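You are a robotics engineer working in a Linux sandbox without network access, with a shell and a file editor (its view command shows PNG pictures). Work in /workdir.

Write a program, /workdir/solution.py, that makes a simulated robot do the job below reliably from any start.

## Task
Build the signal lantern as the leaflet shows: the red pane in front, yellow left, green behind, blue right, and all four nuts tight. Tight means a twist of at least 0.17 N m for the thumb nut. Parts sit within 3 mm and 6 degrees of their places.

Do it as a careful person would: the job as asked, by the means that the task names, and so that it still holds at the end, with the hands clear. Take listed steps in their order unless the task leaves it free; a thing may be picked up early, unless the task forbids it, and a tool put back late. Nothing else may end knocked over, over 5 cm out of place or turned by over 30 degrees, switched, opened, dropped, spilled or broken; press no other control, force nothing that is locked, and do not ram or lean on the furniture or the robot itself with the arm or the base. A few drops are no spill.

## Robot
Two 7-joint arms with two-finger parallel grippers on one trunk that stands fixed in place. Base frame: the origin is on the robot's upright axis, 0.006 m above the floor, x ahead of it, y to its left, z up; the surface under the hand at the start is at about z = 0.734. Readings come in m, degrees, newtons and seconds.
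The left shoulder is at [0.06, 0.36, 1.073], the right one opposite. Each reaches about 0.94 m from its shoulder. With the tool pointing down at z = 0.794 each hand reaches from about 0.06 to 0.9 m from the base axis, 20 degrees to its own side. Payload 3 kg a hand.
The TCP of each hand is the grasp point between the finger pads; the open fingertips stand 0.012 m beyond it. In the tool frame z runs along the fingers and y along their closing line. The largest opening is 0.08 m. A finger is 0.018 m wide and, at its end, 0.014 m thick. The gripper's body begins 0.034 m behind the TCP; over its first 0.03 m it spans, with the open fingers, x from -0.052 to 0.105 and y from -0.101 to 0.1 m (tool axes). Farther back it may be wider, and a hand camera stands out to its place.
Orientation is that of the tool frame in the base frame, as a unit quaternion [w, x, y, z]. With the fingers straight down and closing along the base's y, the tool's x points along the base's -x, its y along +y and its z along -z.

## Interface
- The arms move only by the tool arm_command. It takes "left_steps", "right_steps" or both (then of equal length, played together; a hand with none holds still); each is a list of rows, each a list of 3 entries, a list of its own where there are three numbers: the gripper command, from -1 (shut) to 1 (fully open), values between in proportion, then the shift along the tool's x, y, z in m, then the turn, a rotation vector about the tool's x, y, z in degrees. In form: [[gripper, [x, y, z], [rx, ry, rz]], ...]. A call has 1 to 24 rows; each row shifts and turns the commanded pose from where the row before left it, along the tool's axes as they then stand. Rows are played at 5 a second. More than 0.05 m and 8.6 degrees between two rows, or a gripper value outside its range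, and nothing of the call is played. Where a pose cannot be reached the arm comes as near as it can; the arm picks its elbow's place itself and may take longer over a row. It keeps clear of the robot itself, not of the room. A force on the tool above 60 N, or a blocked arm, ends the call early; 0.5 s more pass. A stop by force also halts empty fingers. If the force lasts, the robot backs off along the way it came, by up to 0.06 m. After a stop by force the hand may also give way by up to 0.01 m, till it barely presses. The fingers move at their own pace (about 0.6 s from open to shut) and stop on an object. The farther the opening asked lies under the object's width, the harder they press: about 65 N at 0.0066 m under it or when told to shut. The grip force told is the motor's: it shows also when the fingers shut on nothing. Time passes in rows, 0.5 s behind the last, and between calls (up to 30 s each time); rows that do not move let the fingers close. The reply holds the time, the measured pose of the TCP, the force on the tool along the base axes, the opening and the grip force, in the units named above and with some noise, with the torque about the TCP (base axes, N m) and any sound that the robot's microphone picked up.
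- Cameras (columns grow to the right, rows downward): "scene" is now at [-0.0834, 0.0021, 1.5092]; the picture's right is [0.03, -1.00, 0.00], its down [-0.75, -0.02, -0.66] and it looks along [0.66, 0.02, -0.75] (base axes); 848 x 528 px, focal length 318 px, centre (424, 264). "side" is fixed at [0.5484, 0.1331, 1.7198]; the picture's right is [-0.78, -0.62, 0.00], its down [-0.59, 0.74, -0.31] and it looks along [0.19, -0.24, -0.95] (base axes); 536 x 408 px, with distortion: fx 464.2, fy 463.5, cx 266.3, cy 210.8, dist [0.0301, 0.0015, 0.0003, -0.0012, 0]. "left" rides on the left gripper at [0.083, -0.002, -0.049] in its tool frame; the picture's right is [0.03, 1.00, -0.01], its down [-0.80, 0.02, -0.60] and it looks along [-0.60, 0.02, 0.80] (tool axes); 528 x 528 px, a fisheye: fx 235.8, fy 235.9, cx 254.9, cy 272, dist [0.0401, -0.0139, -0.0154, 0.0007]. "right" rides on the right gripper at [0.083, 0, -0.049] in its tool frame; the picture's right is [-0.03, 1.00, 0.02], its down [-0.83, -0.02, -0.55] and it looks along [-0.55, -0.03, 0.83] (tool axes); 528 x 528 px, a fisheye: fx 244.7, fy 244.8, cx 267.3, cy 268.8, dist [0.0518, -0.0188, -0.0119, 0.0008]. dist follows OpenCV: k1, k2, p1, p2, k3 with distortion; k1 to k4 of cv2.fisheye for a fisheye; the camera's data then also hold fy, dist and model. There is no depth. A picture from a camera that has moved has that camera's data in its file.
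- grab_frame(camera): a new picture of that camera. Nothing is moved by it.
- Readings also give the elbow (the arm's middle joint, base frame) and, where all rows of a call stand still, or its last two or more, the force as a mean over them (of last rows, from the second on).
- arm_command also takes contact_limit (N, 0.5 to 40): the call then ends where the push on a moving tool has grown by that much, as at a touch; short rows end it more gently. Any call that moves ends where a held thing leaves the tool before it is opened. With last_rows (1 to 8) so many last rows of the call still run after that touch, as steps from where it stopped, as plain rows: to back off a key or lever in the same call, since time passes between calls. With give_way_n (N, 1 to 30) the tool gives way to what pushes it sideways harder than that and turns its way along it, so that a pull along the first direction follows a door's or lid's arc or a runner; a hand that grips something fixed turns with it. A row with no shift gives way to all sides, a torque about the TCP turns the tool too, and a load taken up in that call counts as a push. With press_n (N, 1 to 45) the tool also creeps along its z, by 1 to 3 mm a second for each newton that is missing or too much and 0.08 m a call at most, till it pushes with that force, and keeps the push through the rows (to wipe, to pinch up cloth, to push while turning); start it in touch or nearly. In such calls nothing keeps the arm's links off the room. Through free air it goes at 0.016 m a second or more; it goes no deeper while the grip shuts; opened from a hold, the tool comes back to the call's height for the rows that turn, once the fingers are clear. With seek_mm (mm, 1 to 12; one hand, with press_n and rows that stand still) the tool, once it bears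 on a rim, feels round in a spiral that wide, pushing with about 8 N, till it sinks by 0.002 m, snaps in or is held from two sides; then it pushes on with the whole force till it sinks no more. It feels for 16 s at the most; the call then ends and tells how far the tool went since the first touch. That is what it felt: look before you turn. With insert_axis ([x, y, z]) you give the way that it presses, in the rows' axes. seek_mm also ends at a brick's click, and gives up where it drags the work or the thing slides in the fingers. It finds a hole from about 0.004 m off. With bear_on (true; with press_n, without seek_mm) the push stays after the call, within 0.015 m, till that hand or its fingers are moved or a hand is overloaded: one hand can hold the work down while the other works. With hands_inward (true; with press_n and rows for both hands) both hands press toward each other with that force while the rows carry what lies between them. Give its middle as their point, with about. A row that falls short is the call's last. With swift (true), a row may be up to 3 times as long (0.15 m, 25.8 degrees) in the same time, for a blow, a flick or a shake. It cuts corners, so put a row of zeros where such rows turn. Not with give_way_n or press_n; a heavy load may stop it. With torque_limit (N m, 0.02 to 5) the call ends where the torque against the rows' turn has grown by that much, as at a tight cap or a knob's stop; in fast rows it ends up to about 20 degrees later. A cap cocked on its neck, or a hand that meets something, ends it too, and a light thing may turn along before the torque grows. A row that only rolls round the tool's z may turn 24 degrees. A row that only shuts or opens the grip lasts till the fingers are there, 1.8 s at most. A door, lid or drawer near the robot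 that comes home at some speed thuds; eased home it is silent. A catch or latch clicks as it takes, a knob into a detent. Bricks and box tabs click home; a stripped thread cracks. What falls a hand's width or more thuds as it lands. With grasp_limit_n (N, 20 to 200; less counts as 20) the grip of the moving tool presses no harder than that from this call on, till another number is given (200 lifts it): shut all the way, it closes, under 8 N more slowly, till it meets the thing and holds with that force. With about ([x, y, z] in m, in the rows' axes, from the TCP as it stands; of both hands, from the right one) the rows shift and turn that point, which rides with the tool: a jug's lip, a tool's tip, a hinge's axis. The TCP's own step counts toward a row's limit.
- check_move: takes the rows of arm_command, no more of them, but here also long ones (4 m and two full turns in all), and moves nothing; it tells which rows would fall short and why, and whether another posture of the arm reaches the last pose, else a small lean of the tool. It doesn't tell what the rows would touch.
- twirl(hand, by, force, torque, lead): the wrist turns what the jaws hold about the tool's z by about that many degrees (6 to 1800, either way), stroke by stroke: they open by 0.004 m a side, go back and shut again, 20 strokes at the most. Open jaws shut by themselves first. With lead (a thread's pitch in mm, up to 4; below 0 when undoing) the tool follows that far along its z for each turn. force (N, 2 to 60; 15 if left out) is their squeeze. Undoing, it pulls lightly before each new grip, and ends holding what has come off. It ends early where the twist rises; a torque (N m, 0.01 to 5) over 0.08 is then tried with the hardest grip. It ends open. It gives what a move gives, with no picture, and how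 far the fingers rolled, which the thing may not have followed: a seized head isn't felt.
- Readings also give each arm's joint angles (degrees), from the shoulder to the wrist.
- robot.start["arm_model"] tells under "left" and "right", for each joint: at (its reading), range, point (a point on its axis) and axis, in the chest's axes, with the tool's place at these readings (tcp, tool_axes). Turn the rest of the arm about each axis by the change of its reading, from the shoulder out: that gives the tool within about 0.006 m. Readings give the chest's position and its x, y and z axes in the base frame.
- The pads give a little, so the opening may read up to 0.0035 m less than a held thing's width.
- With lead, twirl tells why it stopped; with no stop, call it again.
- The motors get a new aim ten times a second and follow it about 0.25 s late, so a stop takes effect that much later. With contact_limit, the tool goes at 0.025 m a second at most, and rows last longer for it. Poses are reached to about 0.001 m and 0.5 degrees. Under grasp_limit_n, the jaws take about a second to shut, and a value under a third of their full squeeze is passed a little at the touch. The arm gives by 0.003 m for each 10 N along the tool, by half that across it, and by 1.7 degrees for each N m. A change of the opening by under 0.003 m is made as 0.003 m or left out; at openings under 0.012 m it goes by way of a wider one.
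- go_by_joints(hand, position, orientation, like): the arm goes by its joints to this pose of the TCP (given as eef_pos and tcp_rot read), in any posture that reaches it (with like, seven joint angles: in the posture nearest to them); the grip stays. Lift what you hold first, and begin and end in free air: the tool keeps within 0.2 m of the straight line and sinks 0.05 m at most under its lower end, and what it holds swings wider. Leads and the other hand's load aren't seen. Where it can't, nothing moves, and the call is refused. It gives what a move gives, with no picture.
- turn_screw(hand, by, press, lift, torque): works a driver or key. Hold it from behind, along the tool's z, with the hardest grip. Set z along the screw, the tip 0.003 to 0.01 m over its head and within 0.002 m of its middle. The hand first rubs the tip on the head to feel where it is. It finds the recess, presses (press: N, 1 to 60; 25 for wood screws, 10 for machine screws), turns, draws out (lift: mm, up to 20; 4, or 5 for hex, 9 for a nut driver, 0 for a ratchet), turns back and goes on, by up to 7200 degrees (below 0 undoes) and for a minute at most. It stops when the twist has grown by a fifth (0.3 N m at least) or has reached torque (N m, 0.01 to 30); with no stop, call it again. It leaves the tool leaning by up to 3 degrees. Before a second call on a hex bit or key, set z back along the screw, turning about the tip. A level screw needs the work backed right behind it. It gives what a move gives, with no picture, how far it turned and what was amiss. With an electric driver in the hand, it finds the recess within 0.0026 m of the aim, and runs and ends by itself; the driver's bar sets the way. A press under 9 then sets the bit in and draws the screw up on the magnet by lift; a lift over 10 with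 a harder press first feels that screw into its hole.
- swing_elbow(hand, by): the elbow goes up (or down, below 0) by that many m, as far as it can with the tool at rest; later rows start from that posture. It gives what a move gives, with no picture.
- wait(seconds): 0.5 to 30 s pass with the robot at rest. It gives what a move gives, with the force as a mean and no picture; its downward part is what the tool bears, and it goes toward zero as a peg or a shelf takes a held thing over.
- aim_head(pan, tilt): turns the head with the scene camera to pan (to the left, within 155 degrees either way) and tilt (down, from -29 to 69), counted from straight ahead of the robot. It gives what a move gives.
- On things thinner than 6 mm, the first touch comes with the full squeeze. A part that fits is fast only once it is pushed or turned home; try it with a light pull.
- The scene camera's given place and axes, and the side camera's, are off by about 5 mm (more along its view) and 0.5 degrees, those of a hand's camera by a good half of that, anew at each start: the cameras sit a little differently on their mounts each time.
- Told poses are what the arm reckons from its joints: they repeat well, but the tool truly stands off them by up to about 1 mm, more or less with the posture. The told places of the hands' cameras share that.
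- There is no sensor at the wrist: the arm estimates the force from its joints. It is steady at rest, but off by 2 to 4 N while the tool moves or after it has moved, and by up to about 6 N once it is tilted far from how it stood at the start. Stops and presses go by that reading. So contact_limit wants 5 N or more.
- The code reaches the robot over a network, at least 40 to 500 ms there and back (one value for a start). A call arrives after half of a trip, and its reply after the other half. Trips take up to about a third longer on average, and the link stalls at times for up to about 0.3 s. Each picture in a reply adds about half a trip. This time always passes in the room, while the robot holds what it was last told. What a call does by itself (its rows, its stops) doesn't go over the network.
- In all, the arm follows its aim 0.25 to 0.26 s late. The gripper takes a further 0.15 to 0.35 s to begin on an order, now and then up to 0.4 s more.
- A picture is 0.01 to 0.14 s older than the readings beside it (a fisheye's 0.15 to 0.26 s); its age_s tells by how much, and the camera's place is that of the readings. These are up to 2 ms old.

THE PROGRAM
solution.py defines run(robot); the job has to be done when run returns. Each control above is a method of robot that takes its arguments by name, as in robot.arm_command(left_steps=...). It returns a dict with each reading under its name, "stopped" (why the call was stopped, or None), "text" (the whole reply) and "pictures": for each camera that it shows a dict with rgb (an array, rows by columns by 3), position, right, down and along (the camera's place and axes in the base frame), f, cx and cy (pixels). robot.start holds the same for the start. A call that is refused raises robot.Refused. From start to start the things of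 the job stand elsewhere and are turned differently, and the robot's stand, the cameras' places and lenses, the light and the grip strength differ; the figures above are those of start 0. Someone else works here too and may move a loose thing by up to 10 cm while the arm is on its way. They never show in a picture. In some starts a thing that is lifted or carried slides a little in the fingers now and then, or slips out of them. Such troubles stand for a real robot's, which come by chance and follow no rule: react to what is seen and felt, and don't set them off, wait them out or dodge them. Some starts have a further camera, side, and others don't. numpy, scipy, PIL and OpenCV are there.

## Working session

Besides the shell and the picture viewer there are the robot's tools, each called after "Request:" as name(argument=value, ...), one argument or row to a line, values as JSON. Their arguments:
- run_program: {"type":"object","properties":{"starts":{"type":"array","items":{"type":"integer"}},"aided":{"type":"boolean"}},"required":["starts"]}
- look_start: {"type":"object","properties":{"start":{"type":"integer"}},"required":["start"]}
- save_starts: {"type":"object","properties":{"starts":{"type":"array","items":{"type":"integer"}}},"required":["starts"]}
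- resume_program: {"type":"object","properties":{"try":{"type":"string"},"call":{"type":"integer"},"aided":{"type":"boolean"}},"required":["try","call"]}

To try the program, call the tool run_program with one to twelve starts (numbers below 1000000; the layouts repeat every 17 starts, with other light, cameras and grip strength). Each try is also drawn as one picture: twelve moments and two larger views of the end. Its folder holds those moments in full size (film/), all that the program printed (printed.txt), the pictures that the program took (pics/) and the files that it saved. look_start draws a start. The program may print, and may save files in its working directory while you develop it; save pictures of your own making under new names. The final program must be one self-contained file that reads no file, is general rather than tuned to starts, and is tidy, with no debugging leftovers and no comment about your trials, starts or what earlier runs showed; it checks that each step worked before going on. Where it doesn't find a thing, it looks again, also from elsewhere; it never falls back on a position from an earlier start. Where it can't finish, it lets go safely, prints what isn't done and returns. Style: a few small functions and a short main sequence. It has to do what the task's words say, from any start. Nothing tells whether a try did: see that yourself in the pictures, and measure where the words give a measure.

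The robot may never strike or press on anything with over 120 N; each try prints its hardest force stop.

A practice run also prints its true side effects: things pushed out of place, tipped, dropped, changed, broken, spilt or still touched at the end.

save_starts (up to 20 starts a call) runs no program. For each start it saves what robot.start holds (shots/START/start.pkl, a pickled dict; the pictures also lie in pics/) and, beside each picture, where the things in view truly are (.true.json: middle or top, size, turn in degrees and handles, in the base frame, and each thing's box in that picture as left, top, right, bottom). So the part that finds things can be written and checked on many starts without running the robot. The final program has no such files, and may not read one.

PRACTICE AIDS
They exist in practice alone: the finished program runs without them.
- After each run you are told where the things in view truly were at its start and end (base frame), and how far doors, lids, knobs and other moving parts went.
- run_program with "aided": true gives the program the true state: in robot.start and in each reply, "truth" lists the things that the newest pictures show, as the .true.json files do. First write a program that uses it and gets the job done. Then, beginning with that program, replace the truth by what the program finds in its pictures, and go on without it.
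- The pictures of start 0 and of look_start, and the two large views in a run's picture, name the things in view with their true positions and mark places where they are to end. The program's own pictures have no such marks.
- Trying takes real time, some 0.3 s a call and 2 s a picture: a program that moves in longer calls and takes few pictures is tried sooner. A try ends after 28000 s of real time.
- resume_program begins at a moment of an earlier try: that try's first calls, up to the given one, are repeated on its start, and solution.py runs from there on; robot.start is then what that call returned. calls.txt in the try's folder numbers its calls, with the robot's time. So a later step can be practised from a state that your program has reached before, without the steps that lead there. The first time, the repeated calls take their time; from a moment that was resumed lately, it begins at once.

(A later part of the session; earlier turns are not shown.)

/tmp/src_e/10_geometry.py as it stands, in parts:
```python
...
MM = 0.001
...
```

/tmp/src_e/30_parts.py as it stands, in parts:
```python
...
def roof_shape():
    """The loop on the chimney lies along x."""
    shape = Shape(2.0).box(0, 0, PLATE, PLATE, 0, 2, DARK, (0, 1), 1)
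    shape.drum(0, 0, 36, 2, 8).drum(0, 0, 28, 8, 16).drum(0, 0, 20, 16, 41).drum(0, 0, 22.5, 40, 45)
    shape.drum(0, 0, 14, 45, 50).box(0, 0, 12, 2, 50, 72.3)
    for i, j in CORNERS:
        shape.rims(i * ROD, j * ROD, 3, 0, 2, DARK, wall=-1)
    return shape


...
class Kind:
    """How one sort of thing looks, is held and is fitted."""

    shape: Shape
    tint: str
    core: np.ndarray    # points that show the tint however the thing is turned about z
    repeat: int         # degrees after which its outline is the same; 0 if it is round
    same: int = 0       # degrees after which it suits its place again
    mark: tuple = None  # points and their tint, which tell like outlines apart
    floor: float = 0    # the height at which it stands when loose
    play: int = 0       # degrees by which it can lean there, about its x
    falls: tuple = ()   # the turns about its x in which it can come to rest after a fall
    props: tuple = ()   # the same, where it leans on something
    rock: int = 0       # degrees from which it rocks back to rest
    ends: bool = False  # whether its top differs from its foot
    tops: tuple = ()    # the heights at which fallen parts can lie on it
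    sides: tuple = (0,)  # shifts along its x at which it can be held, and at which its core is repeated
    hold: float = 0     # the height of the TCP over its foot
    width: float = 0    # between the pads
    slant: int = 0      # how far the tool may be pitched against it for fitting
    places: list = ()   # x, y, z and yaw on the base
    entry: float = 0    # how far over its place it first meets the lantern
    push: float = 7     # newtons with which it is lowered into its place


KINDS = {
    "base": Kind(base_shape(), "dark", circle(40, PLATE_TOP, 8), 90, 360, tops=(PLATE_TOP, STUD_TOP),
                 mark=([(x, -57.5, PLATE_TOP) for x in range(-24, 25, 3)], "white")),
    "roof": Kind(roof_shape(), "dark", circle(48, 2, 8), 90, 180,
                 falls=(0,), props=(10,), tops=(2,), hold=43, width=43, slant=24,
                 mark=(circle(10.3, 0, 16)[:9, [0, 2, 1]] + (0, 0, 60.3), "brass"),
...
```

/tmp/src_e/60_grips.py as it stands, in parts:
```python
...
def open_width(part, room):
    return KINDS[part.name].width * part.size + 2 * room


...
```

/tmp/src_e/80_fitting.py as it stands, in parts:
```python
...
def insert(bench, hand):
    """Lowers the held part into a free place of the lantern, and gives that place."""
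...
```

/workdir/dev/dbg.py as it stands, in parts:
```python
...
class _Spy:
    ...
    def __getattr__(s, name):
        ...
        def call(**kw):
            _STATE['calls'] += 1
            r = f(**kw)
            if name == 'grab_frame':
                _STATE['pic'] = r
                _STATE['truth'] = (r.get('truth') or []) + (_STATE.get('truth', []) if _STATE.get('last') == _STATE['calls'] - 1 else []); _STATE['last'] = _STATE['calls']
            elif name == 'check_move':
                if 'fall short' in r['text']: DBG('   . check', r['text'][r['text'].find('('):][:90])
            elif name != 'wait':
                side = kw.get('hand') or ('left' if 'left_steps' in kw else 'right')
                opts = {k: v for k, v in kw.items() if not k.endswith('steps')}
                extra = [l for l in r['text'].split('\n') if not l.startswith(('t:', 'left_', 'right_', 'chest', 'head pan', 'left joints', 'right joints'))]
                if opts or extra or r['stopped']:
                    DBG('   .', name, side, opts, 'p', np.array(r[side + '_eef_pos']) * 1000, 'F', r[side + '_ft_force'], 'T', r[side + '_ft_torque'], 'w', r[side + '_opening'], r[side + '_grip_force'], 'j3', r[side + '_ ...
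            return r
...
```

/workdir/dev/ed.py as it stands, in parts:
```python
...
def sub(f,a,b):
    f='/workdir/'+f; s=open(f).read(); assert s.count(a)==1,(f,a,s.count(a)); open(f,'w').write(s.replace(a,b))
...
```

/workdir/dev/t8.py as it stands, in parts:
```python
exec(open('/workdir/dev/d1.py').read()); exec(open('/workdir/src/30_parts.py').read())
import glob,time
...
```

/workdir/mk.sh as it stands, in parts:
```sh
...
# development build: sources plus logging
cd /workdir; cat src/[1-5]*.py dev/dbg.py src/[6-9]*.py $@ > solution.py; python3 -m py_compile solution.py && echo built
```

```bash
cd /workdir && grep -n -i -E "exceed|above|60 N|overload|blocked" runs/042_start627/log.txt | cut -c1-420; grep -l -i -E "exceed|60 N|overload" runs/0[23]*/log.txt; grep -n "def grips(" -A10 src/60_grips.py; grep -n "def grips_it" -A4 src/70_handling.py
```

```text
59:[126]    . arm_command left {'contact_limit': 14} p [ 477.1 -190.8  776.3] F [0.7 0.9 1.9] T [0.   0.08 0.09] w 0.0696 0.0 j3 1.8 stops so far: 1, the hardest at 60 N | stopped in row 6 (left hand): the force on the tool passed its limit at 60 N (the readings are from after the stop); the commanded pose is now the measured one
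60:[127]    . arm_command left {'contact_limit': 30} p [ 477.4 -192.   783.8] F [0.6 1.4 0.7] T [-0.08 -0.04  0.04] w 0.0696 0.1 j3 1.8 stops so far: 1, the hardest at 60 N
61:[128]    . arm_command left {'contact_limit': 30} p [ 487.3 -184.9  783.9] F [ 1.5 -0.9  0.8] T [0.06 0.13 0.09] w 0.0696 0.1 j3 1.8 stops so far: 1, the hardest at 60 N
62:[131]    . arm_command left {'contact_limit': 30} p [ 487.6 -184.4  813.7] F [0.3 1.3 0.7] T [ 0.01 -0.02  0.08] w 0.0696 0.1 j3 2.0 stops so far: 1, the hardest at 60 N
63:[132]    . arm_command left {} p [ 487.8 -184.6  814.4] F [0.6 1.1 0.9] T [ 0.02 -0.01  0.09] w 0.0582 0.1 j3 2.0 stops so far: 1, the hardest at 60 N
64:[133]    . arm_command left {} p [ 488.6 -186.   811. ] F [0.9 0.5 1.6] T [0.12 0.09 0.07] w 0.0582 0.0 j3 2.6 stops so far: 1, the hardest at 60 N
65:[134]    . arm_command left {} p [ 488.6 -185.2  809.8] F [0.9 1.  0.9] T [0.05 0.04 0.06] w 0.0582 0.0 j3 2.7 stops so far: 1, the hardest at 60 N
66:[135]    . arm_command left {} p [ 488.1 -185.3  810.9] F [1.3 0.1 1.1] T [ 0.17  0.16 -0.03] w 0.0582 0.1 j3 2.6 stops so far: 1, the hardest at 60 N
67:[136]    . arm_command left {'contact_limit': 8} p [ 488.4 -185.8  783.4] F [0.6 0.6 1.5] T [0.05 0.11 0.03] w 0.0582 0.1 j3 2.6 stops so far: 1, the hardest at 60 N
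68:[137]    . arm_command left {'grasp_limit_n': 25} p [ 488.5 -185.8  783.5] F [1.1 0.5 1.3] T [-0.07  0.29  0.02] w 0.0428 21.0 j3 2.6 stops so far: 1, the hardest at 60 N
69:[138]    . arm_command left {} p [ 488.5 -185.8  783.5] F [0.9 0.6 0.7] T [-0.02  0.26 -0.06] w 0.0428 20.9 j3 2.5 stops so far: 1, the hardest at 60 N
70:[139]    . arm_command left {'contact_limit': 40} p [ 488.1 -185.7  798.5] F [ 0.7  1.4 -2.2] T [0.02 0.13 0.09] w 0.0428 21.0 j3 2.7 stops so far: 1, the hardest at 60 N
71:[140]    . arm_command left {'contact_limit': 8} p [ 488.1 -185.8  786.4] F [2.2 1.5 0. ] T [0.03 0.29 0.05] w 0.0428 20.4 j3 2.7 stops so far: 1, the hardest at 60 N
72:[141]    . arm_command left {'contact_limit': 7} p [ 488.4 -186.   783.5] F [ 0.6  0.9 -1.6] T [0.14 0.07 0.  ] w 0.0428 20.7 j3 2.7 stops so far: 1, the hardest at 60 N | stopped in row 8 (left hand): TOUCH
73:[144]    . arm_command left {} p [ 488.2 -185.6  783.7] F [0.7 0.4 0.9] T [0.13 0.08 0.03] w 0.0696 0.0 j3 2.7 stops so far: 1, the hardest at 60 N
74:[147]    . arm_command left {'contact_limit': 30} p [ 487.7 -185.4  813.3] F [1.5 0.3 1. ] T [ 0.19  0.12 -0.01] w 0.0696 0.1 j3 3.0 stops so far: 1, the hardest at 60 N
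75:[148]    . arm_command left {} p [ 487.7 -185.5  813.5] F [1.5 0.3 0.9] T [ 0.19  0.13 -0.02] w 0.0588 0.1 j3 3.0 stops so far: 1, the hardest at 60 N
76:[149]    . arm_command left {} p [ 487.8 -184.6  810.1] F [0.6 0.8 0.6] T [0.06 0.08 0.1 ] w 0.0588 0.0 j3 3.0 stops so far: 1, the hardest at 60 N
77:[150]    . arm_command left {'contact_limit': 8} p [ 487.6 -184.6  783.7] F [0.2 1.5 1.4] T [-0.04 -0.08  0.13] w 0.0588 0.0 j3 3.0 stops so far: 1, the hardest at 60 N
78:[151]    . arm_command left {'grasp_limit_n': 30} p [ 487.3 -184.7  783.8] F [0.5 1.1 0.3] T [ 0.   -0.07  0.17] w 0.0424 27.2 j3 3.0 stops so far: 2, the hardest at 60 N | stopped in row 2 (left hand): the force on the tool passed its limit at 60 N (the readings are from after the stop); the commanded pose is now the measured one
79:[152]    . arm_command left {} p [ 487.3 -184.7  783.8] F [-0.4  0.6  0. ] T [ 0.02 -0.04  0.09] w 0.0424 26.9 j3 3.0 stops so far: 2, the hardest at 60 N
80:[153]    . arm_command left {'contact_limit': 40} p [ 487.8 -184.7  798.2] F [ 0.3  0.9 -2.2] T [ 0.   -0.04 -0.03] w 0.0424 26.3 j3 3.1 stops so far: 2, the hardest at 60 N
81:[154]    . arm_command left {'contact_limit': 8} p [ 487.3 -184.6  786.7] F [ 0.8  0.9 -2.4] T [0.01 0.03 0.04] w 0.0424 26.7 j3 3.1 stops so far: 2, the hardest at 60 N
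82:[155]    . arm_command left {'contact_limit': 7} p [ 487.7 -185.3  784. ] F [1.2 1.8 0.6] T [-0.11  0.2   0.01] w 0.0424 27.3 j3 3.1 stops so far: 2, the hardest at 60 N | stopped in row 8 (left hand): TOUCH
83:[158]    . arm_command left {} p [ 487.5 -185.   784. ] F [0.3 0.9 0.5] T [ 0.08  0.06 -0.04] w 0.0702 0.0 j3 3.1 stops so far: 2, the hardest at 60 N
84:[161]    . arm_command left {'contact_limit': 8} p [ 487.8 -185.1  776.4] F [0.6 1.  2.2] T [0.11 0.06 0.13] w 0.0702 0.1 j3 3.1 stops so far: 2, the hardest at 60 N | stopped in row 8 (left hand): TOUCH
85:[162]    . arm_command left {'contact_limit': 30} p [ 487.5 -184.8  784. ] F [-0.2  0.7  0.2] T [ 0.09 -0.05  0.01] w 0.0702 0.1 j3 3.2 stops so far: 2, the hardest at 60 N
86:[163]    . arm_command left {'contact_limit': 30} p [ 477.1 -191.9  784.1] F [ 0.9 -0.5  0.4] T [ 0.23  0.12 -0.01] w 0.0702 0.1 j3 3.3 stops so far: 2, the hardest at 60 N
87:[166]    . arm_command left {'contact_limit': 30} p [ 477.  -192.   814.3] F [0.3 0.1 0. ] T [ 0.05 -0.03 -0.02] w 0.0702 0.1 j3 3.6 stops so far: 2, the hardest at 60 N
88:[167]    . arm_command left {} p [ 477.  -192.   814.3] F [0.3 0.  0.1] T [ 0.06 -0.03 -0.02] w 0.0582 0.1 j3 3.6 stops so far: 2, the hardest at 60 N
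89:[168]    . arm_command left {} p [ 477.1 -192.2  810.7] F [1.4 1.3 1.5] T [-0.05  0.06  0.07] w 0.0582 0.1 j3 3.6 stops so far: 2, the hardest at 60 N
90:[169]    . arm_command left {'contact_limit': 8} p [ 477.  -192.   783.7] F [0.8 0.7 1.6] T [-0.1   0.05  0.01] w 0.0582 0.1 j3 3.5 stops so far: 2, the hardest at 60 N
91:[170]    . arm_command left {'grasp_limit_n': 35} p [ 477.2 -191.8  783.9] F [0.5 0.7 1.2] T [-0.07 -0.03  0.  ] w 0.0424 35.1 j3 3.5 stops so far: 2, the hardest at 60 N
92:[171]    . arm_command left {} p [ 477.2 -191.8  783.9] F [0.5 0.7 1.2] T [-0.07 -0.03  0.03] w 0.0424 34.7 j3 3.5 stops so far: 2, the hardest at 60 N
93:[172]    . arm_command left {'contact_limit': 40} p [ 476.7 -191.6  797.5] F [ 0.8 -0.3 -2.7] T [ 0.03 -0.04 -0.06] w 0.0422 35.4 j3 3.6 stops so far: 2, the hardest at 60 N
94:[173]    . arm_command left {'contact_limit': 8} p [ 476.6 -191.6  785.9] F [ 0.2  1.1 -1.9] T [-0.1  -0.01  0.09] w 0.0422 35.2 j3 3.6 stops so far: 2, the hardest at 60 N
95:[174]    . arm_command left {'contact_limit': 7} p [ 476.9 -191.8  784.1] F [ 0.6 -0.1  0.4] T [-0.03  0.05  0.02] w 0.0422 34.8 j3 3.6 stops so far: 2, the hardest at 60 N | stopped in row 8 (left hand): TOUCH
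96:[177]    . arm_command left {} p [ 476.9 -191.8  784.1] F [1.7 1.  1.1] T [-0.02  0.13  0.08] w 0.0702 0.1 j3 3.6 stops so far: 2, the hardest at 60 N
97:[180]    . arm_command left {'contact_limit': 30} p [ 477.1 -192.   813.5] F [1.1 0.1 0.9] T [ 0.08  0.08 -0.12] w 0.0702 0.1 j3 3.9 stops so far: 2, the hardest at 60 N
98:[181]    . arm_command left {} p [ 477.  -192.   813.6] F [0.9 0.2 1. ] T [ 0.09  0.05 -0.11] w 0.0582 0.0 j3 3.9 stops so far: 2, the hardest at 60 N
99:[182]    . arm_command left {} p [ 476.1 -192.9  811.1] F [-0.2  0.2  1.2] T [0.14 0.03 0.01] w 0.0582 0.1 j3 3.8 stops so far: 2, the hardest at 60 N
100:[183]    . arm_command left {} p [ 476.3 -193.4  810.8] F [-0.1  0.6  1.3] T [-0.01 -0.04  0.11] w 0.0582 0.0 j3 4.1 stops so far: 2, the hardest at 60 N
101:[184]    . arm_command left {'contact_limit': 8} p [ 476.4 -194.   784.9] F [0.9 1.  0.1] T [ 0.09  0.01 -0.05] w 0.0582 0.1 j3 4.0 stops so far: 2, the hardest at 60 N
102:[185]    . arm_command left {'grasp_limit_n': 40} p [ 476.1 -193.4  784.1] F [1.4 1.4 0.7] T [ 0.   -0.01 -0.04] w 0.0424 35.1 j3 3.9 stops so far: 2, the hardest at 60 N
103:[186]    . arm_command left {} p [ 476.1 -193.4  784.1] F [1.5 1.4 0.7] T [ 0.    0.   -0.04] w 0.0424 35.0 j3 3.9 stops so far: 2, the hardest at 60 N
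104:[187]    . arm_command left {'contact_limit': 40} p [ 476.1 -193.2  798.4] F [ 0.8  1.  -2.7] T [0.07 0.01 0.12] w 0.0424 35.1 j3 4.1 stops so far: 2, the hardest at 60 N
105:[188]    . arm_command left {'contact_limit': 8} p [ 476.2 -193.4  786.3] F [-0.1  0.4 -1.9] T [0.12 0.   0.  ] w 0.0424 35.8 j3 4.0 stops so far: 2, the hardest at 60 N
106:[189]    . arm_command left {'contact_limit': 7} p [ 476.1 -193.9  784. ] F [-0.3  0.8  0.9] T [ 0.05  0.13 -0.01] w 0.0424 34.9 j3 4.0 stops so far: 2, the hardest at 60 N | stopped in row 8 (left hand): TOUCH
107:[192]    . arm_command left {} p [ 476.1 -193.9  784. ] F [0.1 0.6 1.1] T [ 0.1   0.1  -0.01] w 0.0702 0.1 j3 4.0 stops so far: 2, the hardest at 60 N
108:[195]    . arm_command left {'contact_limit': 30} p [ 476.1 -193.6  813.9] F [0.5 0.  0.6] T [ 0.08  0.05 -0.13] w 0.0702 0.0 j3 4.3 stops so far: 2, the hardest at 60 N
109:[196]    . arm_command left {} p [ 476.2 -193.6  814. ] F [0.3 0.  0.5] T [ 0.07  0.02 -0.14] w 0.0582 0.1 j3 4.3 stops so far: 2, the hardest at 60 N
110:[197]    . arm_command left {} p [ 476.5 -192.6  809.4] F [0.2 0.5 0.3] T [ 0.1  -0.03 -0.02] w 0.0582 0.0 j3 4.3 stops so far: 2, the hardest at 60 N
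111:[198]    . arm_command left {'contact_limit': 8} p [ 476.7 -192.5  782.8] F [0.2 0.4 0.7] T [-0.01 -0.05 -0.04] w 0.0582 0.0 j3 4.2 stops so far: 2, the hardest at 60 N
112:[199]    . arm_command left {'grasp_limit_n': 40} p [ 476.7 -192.5  782.4] F [-0.2  1.3  0.5] T [ 0.03 -0.3   0.1 ] w 0.0424 35.0 j3 4.2 stops so far: 2, the hardest at 60 N
113:[200]    . arm_command left {} p [ 476.7 -192.5  782.4] F [1.5 0.4 0.3] T [-0.04  0.1   0.05] w 0.0424 35.2 j3 4.2 stops so far: 2, the hardest at 60 N
114:[201]    . arm_command left {'contact_limit': 40} p [ 476.5 -192.4  797.7] F [ 0.4  1.5 -2.6] T [-0.16 -0.07 -0.02] w 0.0424 35.2 j3 4.3 stops so far: 2, the hardest at 60 N
115:[202]    . arm_command left {'contact_limit': 8} p [ 476.4 -192.3  785.4] F [ 0.2  0.2 -1.8] T [ 0.08 -0.04  0.02] w 0.0424 34.8 j3 4.3 stops so far: 2, the hardest at 60 N
116:[203]    . arm_command left {'contact_limit': 7} p [ 477.1 -192.9  782.4] F [ 0.4  1.  -1.6] T [ 0.06  0.   -0.05] w 0.0424 35.3 j3 4.3 stops so far: 2, the hardest at 60 N | stopped in row 8 (left hand): TOUCH
117:[206]    . arm_command left {} p [ 477.2 -193.   782.7] F [-0.1  0.6  1.3] T [ 0.16 -0.07 -0.03] w 0.0704 0.1 j3 4.3 stops so far: 2, the hardest at 60 N
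118:[209]    . arm_command left {'contact_limit': 30} p [ 476.6 -192.7  812.1] F [0.6 1.1 0. ] T [ 0.08 -0.03  0.  ] w 0.0704 0.2 j3 4.6 stops so far: 2, the hardest at 60 N
119:[210]    . arm_command left {} p [ 476.5 -192.7  812.3] F [0.6 1.3 0. ] T [ 0.05 -0.02 -0.01] w 0.0584 0.2 j3 4.6 stops so far: 2, the hardest at 60 N
120:[211]    . arm_command left {} p [ 476.7 -192.7  810.4] F [0.8 0.2 0.4] T [0.05 0.   0.1 ] w 0.0584 0.1 j3 4.6 stops so far: 2, the hardest at 60 N
121:[212]    . arm_command left {} p [ 477.5 -193.3  810.6] F [0.9 0.4 1.4] T [ 0.08 -0.03 -0.01] w 0.0584 0.1 j3 4.5 stops so far: 2, the hardest at 60 N
122:[213]    . arm_command left {} p [ 477.3 -192.9  809.7] F [0.4 0.3 1.1] T [ 0.04 -0.04 -0.02] w 0.0584 0.1 j3 4.5 stops so far: 2, the hardest at 60 N
123:[214]    . arm_command left {'contact_limit': 8} p [ 477.2 -192.9  783.5] F [1.2 0.4 1.5] T [-0.09 -0.02  0.04] w 0.0584 0.1 j3 4.5 stops so far: 2, the hardest at 60 N
124:[215]    . arm_command left {'grasp_limit_n': 50} p [ 477.1 -192.8  783.5] F [1.4 0.  0.9] T [-0.03 -0.07 -0.05] w 0.0424 34.9 j3 4.5 stops so far: 2, the hardest at 60 N
125:[216]    . arm_command left {} p [ 477.1 -192.8  783.4] F [2.3 0.4 1.1] T [0.04 0.1  0.02] w 0.0424 34.9 j3 4.5 stops so far: 2, the hardest at 60 N
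126:[217]    . arm_command left {'contact_limit': 40} p [ 476.9 -193.2  798. ] F [ 0.1  0.2 -2.4] T [ 0.07  0.01 -0.06] w 0.0424 35.0 j3 4.7 stops so far: 2, the hardest at 60 N
127:[218]    . arm_command left {'contact_limit': 8} p [ 477.  -193.2  786.2] F [ 0.1  0.6 -0.3] T [0.03 0.   0.12] w 0.0424 35.0 j3 4.6 stops so far: 2, the hardest at 60 N
128:[219]    . arm_command left {'contact_limit': 7} p [ 477.1 -193.5  783.2] F [ 0.6  0.5 -1.4] T [ 0.06 -0.01  0.15] w 0.0424 34.9 j3 4.6 stops so far: 2, the hardest at 60 N | stopped in row 7 (left hand): TOUCH
129:[222]    . arm_command left {} p [ 477.3 -193.6  783.4] F [0.4 0.5 0.1] T [0.02 0.   0.13] w 0.0704 0.0 j3 4.6 stops so far: 2, the hardest at 60 N
130:[225]    . arm_command left {'contact_limit': 30} p [ 477.1 -192.8  813.5] F [0.  0.2 1.1] T [ 0.1  -0.16  0.  ] w 0.0704 0.1 j3 4.9 stops so far: 2, the hardest at 60 N
131:[226]    . arm_command left {} p [ 477.  -192.9  813.6] F [0.  0.  1.3] T [ 0.13 -0.16 -0.01] w 0.0584 0.1 j3 4.9 stops so far: 2, the hardest at 60 N
132:[227]    . arm_command left {} p [ 476.8 -192.8  811.1] F [-0.1  1.7  1.4] T [-0.01 -0.17 -0.01] w 0.0584 0.1 j3 5.1 stops so far: 2, the hardest at 60 N
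133:[228]    . arm_command left {} p [ 477.6 -193.5  810. ] F [1.3 0.8 0.6] T [0.11 0.14 0.03] w 0.0584 0.1 j3 4.9 stops so far: 2, the hardest at 60 N
134:[229]    . arm_command left {'contact_limit': 8} p [ 477.9 -194.   783.2] F [0.5 0.3 0.9] T [0.19 0.07 0.04] w 0.0584 0.0 j3 4.8 stops so far: 2, the hardest at 60 N
135:[230]    . arm_command left {'grasp_limit_n': 200} p [ 477.8 -194.   783.3] F [-0.9  2.5  5.5] T [-0.14  0.37 -0.05] w 0.0424 34.9 j3 4.8 stops so far: 2, the hardest at 60 N
136:[231]    . arm_command left {} p [ 477.9 -194.   783.3] F [-0.6  1.4  2.6] T [-0.07  0.18 -0.1 ] w 0.0424 35.5 j3 4.8 stops so far: 2, the hardest at 60 N
137:[232]    . arm_command left {'contact_limit': 40} p [ 477.  -194.1  797.5] F [ 1.5  1.3 -2.2] T [ 0.01  0.12 -0.08] w 0.0424 35.0 j3 4.9 stops so far: 2, the hardest at 60 N
138:[233]    . arm_command left {'contact_limit': 8} p [ 477.6 -193.7  786. ] F [ 0.5  1.5 -1.5] T [-0.01 -0.01  0.09] w 0.0424 35.1 j3 4.9 stops so far: 2, the hardest at 60 N
139:[234]    . arm_command left {'contact_limit': 7} p [ 477.8 -194.3  783.2] F [ 0.4 -0.3 -0.8] T [ 0.16 -0.04  0.08] w 0.0424 35.3 j3 4.9 stops so far: 2, the hardest at 60 N | stopped in row 8 (left hand): TOUCH
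140:[237]    . arm_command left {} p [ 477.8 -194.2  783.2] F [0.3 0.2 1.8] T [ 0.06 -0.06  0.06] w 0.0704 0.1 j3 4.9 stops so far: 2, the hardest at 60 N
141:[240]    . arm_command left {'contact_limit': 30} p [ 477.1 -193.5  813.1] F [1.4 1.  0. ] T [ 0.08  0.03 -0.05] w 0.0704 0.0 j3 5.2 stops so far: 2, the hardest at 60 N
142:[241]    . arm_command left {} p [ 477.1 -193.5  813.1] F [1.5 1.  0.2] T [ 0.09  0.04 -0.05] w 0.0584 0.0 j3 5.2 stops so far: 2, the hardest at 60 N
143:[242]    . arm_command left {} p [ 476.5 -192.6  811.6] F [1.1 0.5 0.6] T [0.13 0.02 0.03] w 0.0584 0.0 j3 5.1 stops so far: 2, the hardest at 60 N
144:[243]    . arm_command left {} p [ 477.9 -193.1  811.4] F [0.2 1.4 0.3] T [-0.04 -0.05  0.02] w 0.0584 0.1 j3 5.3 stops so far: 2, the hardest at 60 N
145:[244]    . arm_command left {} p [ 476.8 -193.   811.2] F [-0.5  0.4  1.1] T [ 0.11 -0.15  0.04] w 0.0584 0.1 j3 5.2 stops so far: 2, the hardest at 60 N
< truncated lines 88-142 >
...t {} p [ 466.8 -199.9  815.1] F [0.4 0.1 2.1] T [ 0.09 -0.02  0.05] w 0.0596 0.0 j3 6.8 stops so far: 2, the hardest at 60 N
201:[318]    . arm_command left {} p [ 466.9 -200.2  815.4] F [0.8 0.5 1.7] T [-0.11  0.06 -0.04] w 0.0596 0.0 j3 6.7 stops so far: 2, the hardest at 60 N
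202:[319]    . arm_command left {'contact_limit': 8} p [ 466.8 -201.1  788.6] F [0.8 1.  1. ] T [0.01 0.   0.01] w 0.0596 0.0 j3 6.4 stops so far: 2, the hardest at 60 N
203:[320]    . arm_command left {'grasp_limit_n': 40} p [ 466.8 -200.7  788.4] F [0.8 1.8 1.5] T [ 0.11 -0.19  0.08] w 0.0424 35.0 j3 6.4 stops so far: 2, the hardest at 60 N
204:[321]    . arm_command left {} p [ 466.9 -200.6  788.4] F [1.  1.8 1.7] T [-0.1   0.06 -0.04] w 0.0424 35.0 j3 6.4 stops so far: 2, the hardest at 60 N
205:[322]    . arm_command left {'contact_limit': 40} p [ 467.1 -200.7  802.9] F [ 1.   0.6 -1.3] T [ 0.12  0.08 -0.18] w 0.0424 34.9 j3 6.6 stops so far: 2, the hardest at 60 N
206:[323]    . arm_command left {'contact_limit': 8} p [ 467.1 -200.8  791.3] F [ 0.7  0.  -0.7] T [ 0.23  0.05 -0.03] w 0.0424 34.8 j3 6.5 stops so far: 2, the hardest at 60 N
207:[324]    . arm_command left {'contact_limit': 7} p [ 467.7 -200.9  788.5] F [-0.3  0.7  0. ] T [ 0.12  0.03 -0.07] w 0.0424 34.6 j3 6.5 stops so far: 2, the hardest at 60 N | stopped in row 8 (left hand): TOUCH
208:[327]    . arm_command left {} p [ 466.4 -201.1  788.5] F [-0.3  0.6  0.6] T [ 0.11  0.01 -0.11] w 0.0704 0.1 j3 6.5 stops so far: 2, the hardest at 60 N
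209:[330]    . arm_command left {'contact_limit': 30} p [ 467.  -201.1  819. ] F [1.8 1.1 0.8] T [ 0.11  0.19 -0.02] w 0.0704 0.0 j3 6.9 stops so far: 2, the hardest at 60 N
210:[331]    . arm_command left {} p [ 467.  -201.1  819. ] F [1.8 1.2 0.7] T [ 0.1   0.17 -0.03] w 0.0584 0.1 j3 6.9 stops so far: 2, the hardest at 60 N
211:[332]    . arm_command left {} p [ 465.9 -200.3  815.3] F [0.3 0.7 2. ] T [0.03 0.04 0.06] w 0.0584 0.0 j3 6.9 stops so far: 2, the hardest at 60 N
212:[333]    . arm_command left {} p [ 467.2 -200.7  815.6] F [-0.7  1.4  1.2] T [-0.03 -0.04 -0.05] w 0.0584 0.1 j3 7.1 stops so far: 2, the hardest at 60 N
213:[334]    . arm_command left {} p [ 466.6 -200.9  815.1] F [0.2 0.  1.4] T [0.1  0.06 0.03] w 0.0584 0.1 j3 7.2 stops so far: 2, the hardest at 60 N
214:[335]    . arm_command left {} p [ 466.9 -200.4  815.6] F [0.3 1.3 0.7] T [ 0.08  0.02 -0.1 ] w 0.0584 0.1 j3 7.0 stops so far: 2, the hardest at 60 N
215:[336]    . arm_command left {'contact_limit': 8} p [ 467.  -201.3  788.9] F [1.1 0.5 0.5] T [ 0.16  0.15 -0.02] w 0.0584 0.0 j3 6.7 stops so far: 2, the hardest at 60 N
216:[337]    . arm_command left {'grasp_limit_n': 200} p [ 466.9 -201.4  788.6] F [0.  0.5 1.6] T [ 0.09  0.16 -0.02] w 0.0424 35.3 j3 6.8 stops so far: 2, the hardest at 60 N
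217:[338]    . arm_command left {} p [ 466.9 -201.4  788.5] F [0.  0.9 1.7] T [ 0.17  0.35 -0.1 ] w 0.0424 34.6 j3 6.8 stops so far: 2, the hardest at 60 N
218:[339]    . arm_command left {'contact_limit': 40} p [ 466.6 -200.8  803.2] F [-0.2  1.2 -1.9] T [0.19 0.08 0.03] w 0.0424 35.3 j3 7.0 stops so far: 2, the hardest at 60 N
219:[340]    . arm_command left {'contact_limit': 8} p [ 466.6 -200.4  791.2] F [-0.4  1.5 -1.3] T [ 0.17 -0.03 -0.02] w 0.0424 35.1 j3 6.9 stops so far: 2, the hardest at 60 N
220:[341]    . arm_command left {'contact_limit': 7} p [ 467.1 -201.2  788.3] F [ 0.8  0.5 -0.3] T [ 0.2   0.   -0.01] w 0.0424 34.7 j3 6.9 stops so far: 2, the hardest at 60 N | stopped in row 8 (left hand): TOUCH
221:[344]    . arm_command left {} p [ 467.1 -201.1  788.3] F [1.1 0.2 1.2] T [ 0.18  0.04 -0.01] w 0.0704 0.0 j3 6.9 stops so far: 2, the hardest at 60 N
222:[347]    . arm_command left {'contact_limit': 30} p [ 466.8 -201.1  818.3] F [ 0.3  0.9 -0.1] T [ 0.17 -0.02 -0.06] w 0.0704 0.0 j3 7.3 stops so far: 2, the hardest at 60 N
223:[348]    . arm_command left {} p [ 466.8 -201.1  818.4] F [ 0.   0.8 -0.1] T [ 0.17 -0.04 -0.05] w 0.0584 0.0 j3 7.3 stops so far: 2, the hardest at 60 N
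224:[349]    . arm_command left {} p [ 466.6 -200.1  816.6] F [0.9 1.3 0.3] T [0.04 0.07 0.03] w 0.0584 0.0 j3 7.3 stops so far: 2, the hardest at 60 N
225:[350]    . arm_command left {'contact_limit': 8} p [ 466.7 -200.1  789.6] F [1.  1.  1.1] T [ 0.12 -0.08  0.  ] w 0.0584 0.1 j3 7.0 stops so far: 2, the hardest at 60 N
226:[351]    . arm_command left {'grasp_limit_n': 40} p [ 466.8 -200.2  789.2] F [1.4 1.6 1.4] T [-0.05  0.01  0.08] w 0.0424 35.1 j3 6.9 stops so far: 2, the hardest at 60 N
227:[352]    . arm_command left {} p [ 466.8 -200.1  789.2] F [1.9 1.5 1.2] T [0.   0.04 0.06] w 0.0424 35.0 j3 6.9 stops so far: 2, the hardest at 60 N
228:[353]    . arm_command left {'contact_limit': 40} p [ 466.4 -200.3  804.8] F [ 1.   1.1 -1.2] T [ 0.13  0.02 -0.06] w 0.0424 35.2 j3 7.2 stops so far: 2, the hardest at 60 N
229:[354]    . arm_command left {'contact_limit': 8} p [ 466.6 -200.4  792.8] F [ 0.2  1.7 -1.2] T [ 0.08 -0.06  0.07] w 0.0424 35.3 j3 7.0 stops so far: 2, the hardest at 60 N
230:[355]    . arm_command left {'contact_limit': 7} p [ 466.8 -200.3  789.1] F [ 0.7  0.8 -1.3] T [0.26 0.03 0.15] w 0.0424 35.0 j3 7.0 stops so far: 2, the hardest at 60 N | stopped in row 8 (left hand): TOUCH
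231:[358]    . arm_command left {} p [ 466.9 -200.5  789.3] F [1.4 0.3 0.9] T [0.28 0.07 0.12] w 0.0704 0.1 j3 7.0 stops so far: 2, the hardest at 60 N
232:[361]    . arm_command left {'contact_limit': 30} p [ 466.8 -200.2  819.2] F [1.2 0.5 1.3] T [0.16 0.05 0.01] w 0.0704 0.0 j3 7.4 stops so far: 2, the hardest at 60 N
233:[362]    . arm_command left {} p [ 466.8 -200.2  819.2] F [1.2 0.8 1.1] T [0.14 0.04 0.01] w 0.0584 0.1 j3 7.4 stops so far: 2, the hardest at 60 N
234:[363]    . arm_command left {} p [ 466.7 -201.1  816.5] F [0.9 1.1 1.3] T [0.11 0.02 0.05] w 0.0584 0.0 j3 7.7 stops so far: 2, the hardest at 60 N
235:[364]    . arm_command left {} p [ 467.4 -200.9  815.9] F [-0.2  0.9  0.8] T [ 0.1  -0.04  0.04] w 0.0584 0.0 j3 7.4 stops so far: 2, the hardest at 60 N
236:[365]    . arm_command left {'contact_limit': 8} p [ 467.9 -201.1  789.3] F [0.1 0.3 1.1] T [ 0.22 -0.05  0.14] w 0.0584 0.0 j3 7.1 stops so far: 2, the hardest at 60 N
237:[366]    . arm_command left {'grasp_limit_n': 200} p [ 467.9 -201.1  789.3] F [-1.1  1.8  2.2] T [ 0.04  0.19 -0.05] w 0.0424 35.1 j3 7.1 stops so far: 2, the hardest at 60 N
238:[367]    . arm_command left {} p [ 467.8 -201.1  789.3] F [-0.2  0.6  0.5] T [ 0.25 -0.11  0.07] w 0.0424 34.9 j3 7.1 stops so far: 2, the hardest at 60 N
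239:[368]    . arm_command left {'contact_limit': 40} p [ 467.3 -201.   804.4] F [ 0.7 -0.2 -0.9] T [ 0.16  0.14 -0.05] w 0.0424 35.1 j3 7.4 stops so far: 2, the hardest at 60 N
240:[369]    . arm_command left {'contact_limit': 8} p [ 467.4 -201.3  792.2] F [ 0.9  1.  -1. ] T [ 0.03  0.16 -0.04] w 0.0424 35.0 j3 7.2 stops so far: 2, the hardest at 60 N
241:[370]    . arm_command left {'contact_limit': 7} p [ 467.8 -201.5  789.4] F [ 0.2  1.2 -0.1] T [ 0.07  0.07 -0.02] w 0.0424 35.0 j3 7.2 stops so far: 2, the hardest at 60 N | stopped in row 8 (left hand): TOUCH
242:[373]    . arm_command left {} p [ 467.9 -201.7  789.7] F [-0.2  1.   2.7] T [ 0.1   0.   -0.03] w 0.0704 0.0 j3 7.2 stops so far: 2, the hardest at 60 N
243:[376]    . arm_command left {'contact_limit': 30} p [ 467.4 -201.   819.6] F [0.2 1.7 1. ] T [ 0.02 -0.05 -0.02] w 0.0704 0.0 j3 7.7 stops so far: 2, the hardest at 60 N
244:[377]    . arm_command left {} p [ 467.4 -201.   819.6] F [0.1 1.7 0.8] T [ 0.01 -0.05 -0.02] w 0.0584 0.0 j3 7.7 stops so far: 2, the hardest at 60 N
245:[378]    . arm_command left {} p [ 467.4 -200.4  817.9] F [0.3 0.5 0.7] T [ 0.12 -0.12  0.  ] w 0.0584 0.1 j3 7.8 stops so far: 2, the hardest at 60 N
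246:[379]    . arm_command left {} p [ 467.4 -201.7  817. ] F [-0.1  2.1  1.4] T [ 0.   -0.06  0.06] w 0.0584 0.1 j3 7.8 stops so far: 2, the hardest at 60 N
247:[380]    . arm_command left {} p [ 467.  -201.2  817. ] F [-0.2  1.1  1.5] T [0.09 0.02 0.08] w 0.0584 0.2 j3 7.8 stops so far: 2, the hardest at 60 N
248:[381]    . arm_command left {} p [ 467.5 -200.7  817.5] F [0.3 0.8 1.2] T [ 0.11 -0.05  0.05] w 0.0584 0.0 j3 7.7 stops so far: 2, the hardest at 60 N
249:[382]    . arm_command left {} p [ 468.  -201.4  817.3] F [1.2 0.6 0.9] T [0.07 0.04 0.03] w 0.0584 0.0 j3 8.1 stops so far: 2, the hardest at 60 N
250:[383]    . arm_command left {} p [ 467.5 -201.7  817.2] F [1.1 1.3 2. ] T [-0.03  0.1   0.05] w 0.0584 0.1 j3 7.7 stops so far: 2, the hardest at 60 N
251:[384]    . arm_command left {} p [ 468.  -200.7  817.7] F [0.5 1.6 1.4] T [0.   0.02 0.04] w 0.0584 0.0 j3 8.0 stops so far: 2, the hardest at 60 N
252:[385]    . arm_command left {'contact_limit': 8} p [ 467.7 -200.8  791.1] F [0.5 0.9 0.7] T [ 0.03  0.   -0.03] w 0.0584 0.0 j3 7.7 stops so far: 2, the hardest at 60 N
253:[386]    . arm_command left {'grasp_limit_n': 200} p [ 467.6 -200.9  791. ] F [-0.3  1.2  2.5] T [ 0.3  -0.26  0.11] w 0.0424 35.4 j3 7.7 stops so far: 2, the hardest at 60 N
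254:[387]    . arm_command left {} p [ 467.6 -200.9  791. ] F [ 0.6 -0.1  1.3] T [ 0.05  0.03 -0.02] w 0.0424 34.9 j3 7.7 stops so far: 2, the hardest at 60 N
255:[388]    . arm_command left {'contact_limit': 40} p [ 467.4 -201.1  805.3] F [ 1.7  0.5 -1.5] T [ 0.13  0.24 -0.22] w 0.0424 35.3 j3 7.9 stops so far: 2, the hardest at 60 N
256:[389]    . arm_command left {'contact_limit': 8} p [ 467.5 -200.9  793.5] F [ 0.8  0.7 -2.2] T [ 0.11  0.03 -0.06] w 0.0424 35.4 j3 7.8 stops so far: 2, the hardest at 60 N
257:[390]    . arm_command left {'contact_limit': 7} p [ 467.7 -201.2  790.8] F [ 0.8 -0.1 -1.7] T [ 0.18  0.01 -0.09] w 0.0424 35.2 j3 7.7 stops so far: 2, the hardest at 60 N | stopped in row 8 (left hand): TOUCH
258:[393]    . arm_command left {} p [ 467.8 -201.3  790.9] F [0.5 0.  1.1] T [ 0.21  0.02 -0.12] w 0.0704 0.0 j3 7.8 stops so far: 2, the hardest at 60 N
259:[396]    . arm_command left {'contact_limit': 30} p [ 468.  -200.8  821.1] F [0.9 0.7 0.1] T [ 0.07  0.05 -0.14] w 0.0704 0.0 j3 8.2 stops so far: 2, the hardest at 60 N
260:[397]    . arm_command left {} p [ 467.8 -200.7  820.8] F [1.1 0.5 0.5] T [ 0.13  0.08 -0.14] w 0.0584 0.0 j3 8.2 stops so far: 2, the hardest at 60 N
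261:[398]    . arm_command left {} p [ 467.  -201.6  814.6] F [0.8 1.2 1.9] T [ 0.12  0.02 -0.13] w 0.0584 0.0 j3 8.0 stops so far: 2, the hardest at 60 N
262:[399]    . arm_command left {} p [ 468.3 -201.4  814.1] F [-0.8  1.   0.4] T [ 0.11 -0.19 -0.08] w 0.0584 0.1 j3 8.1 stops so far: 2, the hardest at 60 N
263:[400]    . arm_command left {} p [ 468.2 -201.7  814. ] F [0.9 1.5 0.9] T [ 0.    0.1  -0.07] w 0.0584 0.1 j3 8.1 stops so far: 2, the hardest at 60 N
264:[401]    . arm_command left {} p [ 467.2 -201.8  814.7] F [0.6 1.4 1.1] T [0.04 0.07 0.03] w 0.0584 0.2 j3 8.0 stops so far: 2, the hardest at 60 N
265:[402]    . arm_command left {} p [ 467.7 -202.1  814.3] F [0.1 1.1 1. ] T [ 0.    0.04 -0.1 ] w 0.0584 0.1 j3 8.1 stops so far: 2, the hardest at 60 N
266:[403]    . arm_command left {'contact_limit': 8} p [ 468.  -202.1  788. ] F [0.5 1.8 1.1] T [0.03 0.   0.12] w 0.0584 0.1 j3 7.7 stops so far: 2, the hardest at 60 N
267:[404]    . arm_command left {'grasp_limit_n': 200} p [ 468.2 -201.9  787.8] F [-1.1  1.9  3.7] T [-0.16  0.19 -0.06] w 0.0424 34.4 j3 7.7 stops so far: 2, the hardest at 60 N
268:[405]    . arm_command left {} p [ 468.1 -202.   787.8] F [0.4 0.9 1.4] T [0.04 0.09 0.1 ] w 0.0424 35.4 j3 7.7 stops so far: 2, the hardest at 60 N
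269:[406]    . arm_command left {'contact_limit': 40} p [ 467.9 -201.5  802.7] F [-0.1  1.5 -2.1] T [0.03 0.03 0.1 ] w 0.0424 35.3 j3 7.9 stops so far: 2, the hardest at 60 N
270:[407]    . arm_command left {'contact_limit': 8} p [ 467.9 -202.3  790.3] F [ 1.5  2.  -0.6] T [-0.04  0.15  0.09] w 0.0424 34.4 j3 7.7 stops so far: 2, the hardest at 60 N
271:[408]    . arm_command left {'contact_limit': 7} p [ 467.7 -201.9  788. ] F [ 0.8  0.8 -1.8] T [ 0.17  0.05 -0.01] w 0.0424 35.2 j3 7.7 stops so far: 2, the hardest at 60 N | stopped in row 7 (left hand): TOUCH
272:[411]    . arm_command left {} p [ 467.8 -202.2  788.2] F [0.3 1.  1.1] T [ 0.12 -0.02  0.01] w 0.0704 0.1 j3 7.7 stops so far: 2, the hardest at 60 N
273:[414]    . arm_command left {'contact_limit': 30} p [ 467.6 -201.6  817.9] F [1.  1.1 0.5] T [ 0.11  0.09 -0.14] w 0.0704 0.0 j3 8.2 stops so far: 2, the hardest at 60 N
274:[415]    . arm_command left {} p [ 467.6 -201.6  817.9] F [0.7 0.7 0.4] T [ 0.15  0.05 -0.14] w 0.0584 0.0 j3 8.2 stops so far: 2, the hardest at 60 N
275:[416]    . arm_command left {} p [ 467.9 -201.7  813. ] F [0.1 1.3 2.2] T [0.13 0.06 0.03] w 0.0584 0.0 j3 8.2 stops so far: 2, the hardest at 60 N
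276:[417]    . arm_command left {'contact_limit': 8} p [ 468.1 -202.6  786.7] F [0.5 0.6 1.4] T [ 0.06 -0.02  0.16] w 0.0584 0.1 j3 7.8 stops so far: 2, the hardest at 60 N
277:[418]    . arm_command left {'grasp_limit_n': 200} p [ 468.1 -202.4  786.5] F [-0.5 -0.2  1. ] T [ 0.21 -0.14  0.15] w 0.0424 35.9 j3 7.8 stops so far: 2, the hardest at 60 N
278:[419]    . arm_command left {} p [ 468.1 -202.4  786.5] F [0.4 0.7 0.9] T [-0.05  0.04  0.13] w 0.0424 34.7 j3 7.8 stops so far: 2, the hardest at 60 N
279:[420]    . arm_command left {'contact_limit': 40} p [ 467.9 -201.8  801. ] F [ 0.9  0.1 -1.8] T [0.17 0.06 0.04] w 0.0424 34.3 j3 8.1 stops so far: 2, the hardest at 60 N
280:[421]    . arm_command left {'contact_limit': 8} p [ 468.1 -201.7  789.5] F [ 1.4  1.7 -1.6] T [-0.04  0.14  0.13] w 0.0424 34.2 j3 7.9 stops so far: 2, the hardest at 60 N
281:[422]    . arm_command left {'contact_limit': 7} p [ 468.4 -202.3  786.3] F [ 0.4  0.7 -2.4] T [0.11 0.04 0.16] w 0.0424 34.4 j3 7.9 stops so far: 2, the hardest at 60 N | stopped in row 8 (left hand): TOUCH
282:[425]    . arm_command left {} p [ 467.7 -202.1  786.7] F [1.3 0.4 0.2] T [0.16 0.1  0.11] w 0.0704 0.1 j3 7.9 stops so far: 2, the hardest at 60 N
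283:[428]    . arm_command left {'contact_limit': 30} p [ 467.8 -201.9  816.7] F [1.1 0.1 0.3] T [ 0.05  0.1  -0.08] w 0.0704 0.1 j3 8.4 stops so far: 2, the hardest at 60 N
39:def grips(part, slant):
40-    """(cost, lean of the part, tool pose in the part's frame) for the ways to hold it, the plainest first."""
41-    kind = KINDS[part.name]
42-    yaws = range(0, kind.same, kind.repeat) if kind.same else (0,)
43-    leans = range(-kind.play, kind.play + 1, 3) if part.is_plumb() else (0,)
44-    options = itertools.product(yaws, range(-slant, slant + 1, 8), leans, kind.sides)
45-    return sorted([(abs(pitch) / 10 + abs(lean) / 2 + abs(x) / 12, Pose(turn((lean, 0, 0))),
46-                    Pose(pointing_down(yaw, pitch), np.array([x, 0, kind.hold + abs(pitch) / 20]) * part.size))
47-                   for yaw, pitch, lean, x in options], key=FIRST)
48-
49-
62:def grips_it(hand, part):
63-    width = open_width(part, 0)
64-    return 0.8 * width - 1.5 * MM < hand.opening < width + 4 * MM
65-
66-
```

View /workdir/runs/041_start601/film.png

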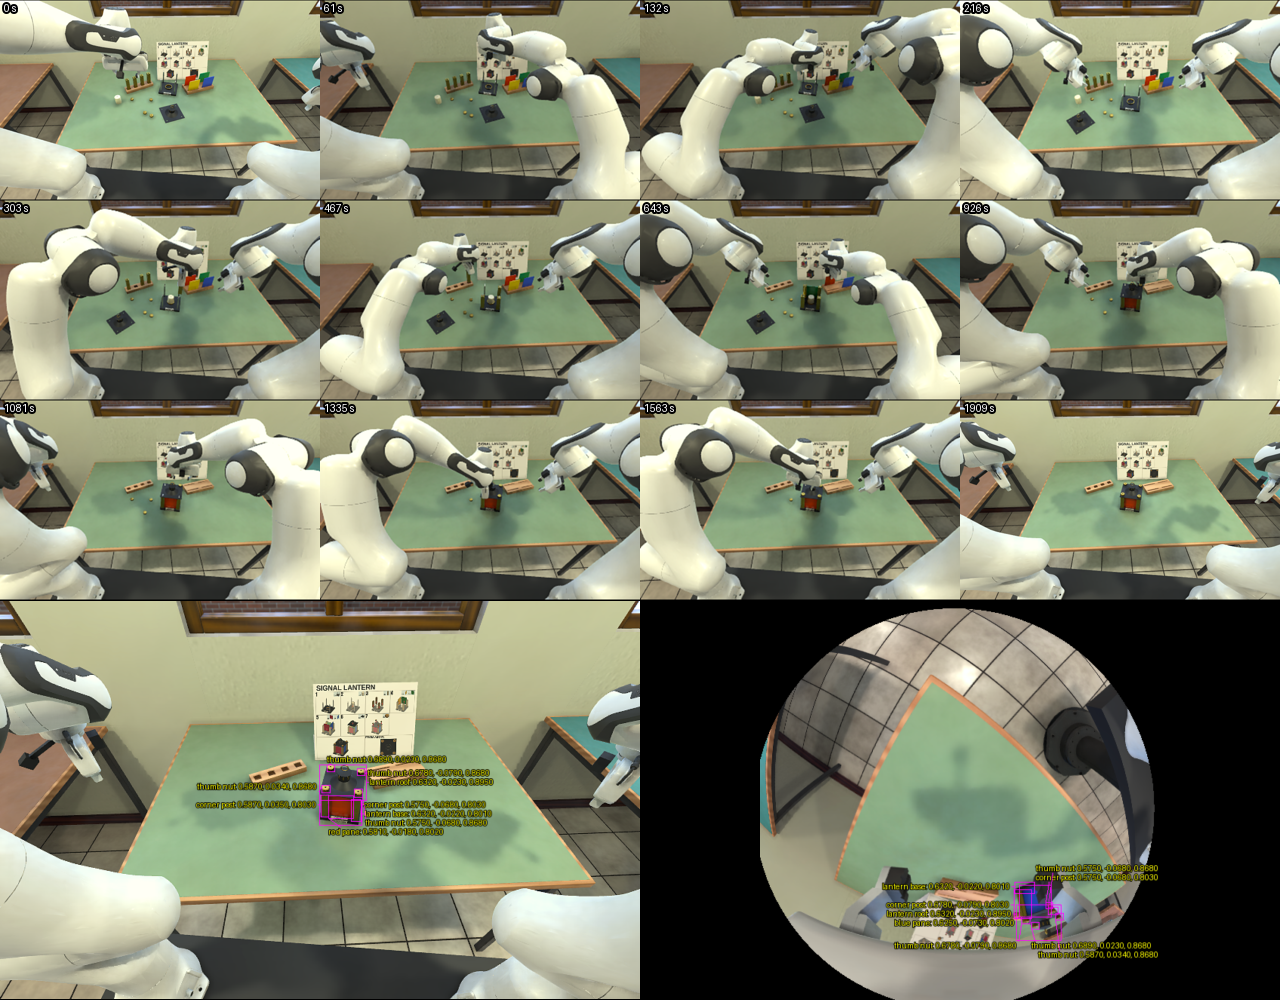

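```bash
cd /workdir && python3 - <<'EOF'
import sys; sys.path.insert(0,'dev')
from ed import *
sub('src/30_parts.py',"    width: float = 0    # between the pads\n","    width: float = 0    # between the pads\n    flat: float = 0     # the same, if it is less along its y than along its x\n")
sub('src/30_parts.py',"hold=43, width=43, slant=24,","hold=65, width=22, flat=4, slant=24,")
sub('src/30_parts.py','"""The loop on the chimney lies along x."""','"""The loop by which it is carried lies along x."""')
sub('src/70_handling.py',"""    width = open_width(part, 0)
    return 0.8 * width - 1.5 * MM < hand.opening < width + 4 * MM""","""    kind = KINDS[part.name]
    return 0.8 * (kind.flat or kind.width) * part.size - 1.5 * MM < hand.opening < open_width(part, 2 * MM)""")
sub('src/60_grips.py',"[(abs(pitch) / 10 + abs(lean) / 2","[(yaw / 60 + abs(pitch) / 10 + abs(lean) / 2")
sub('dev/dbg.py',"'head pan',","'head pan', 'stops so far',")
EOF
./mk.sh; cat dev/fk.sh; grep -n "opening" dev/fake.py | head
```

```text
built
#!/bin/bash
# fk.sh "list1" "list2"
cd /workdir; python3 dev/fake.py $1 > /tmp/f1 2>&1 & python3 dev/fake.py $2 > /tmp/f2 2>&1; wait; cat /tmp/f1 /tmp/f2 | grep -v '^The lantern' | sed -E 's/ T[lr]108//g; s/\| .*calls,//'
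17:            q=Rotation.from_matrix(P.R).as_quat(); r.update({k+'_tcp_rot':[q[3],*q[:3]],k+'_eef_pos':P.p,k+'_ft_torque':[0,0,.5*s.hard*(s.w[k]<.025)],k+'_opening':s.w[k],k+'_joint angles':[0]*7})
28:                body=h.body(s.P[k],s.w[k]); T=s.B.things()+[o.body(o.pose,o.opening)]
```

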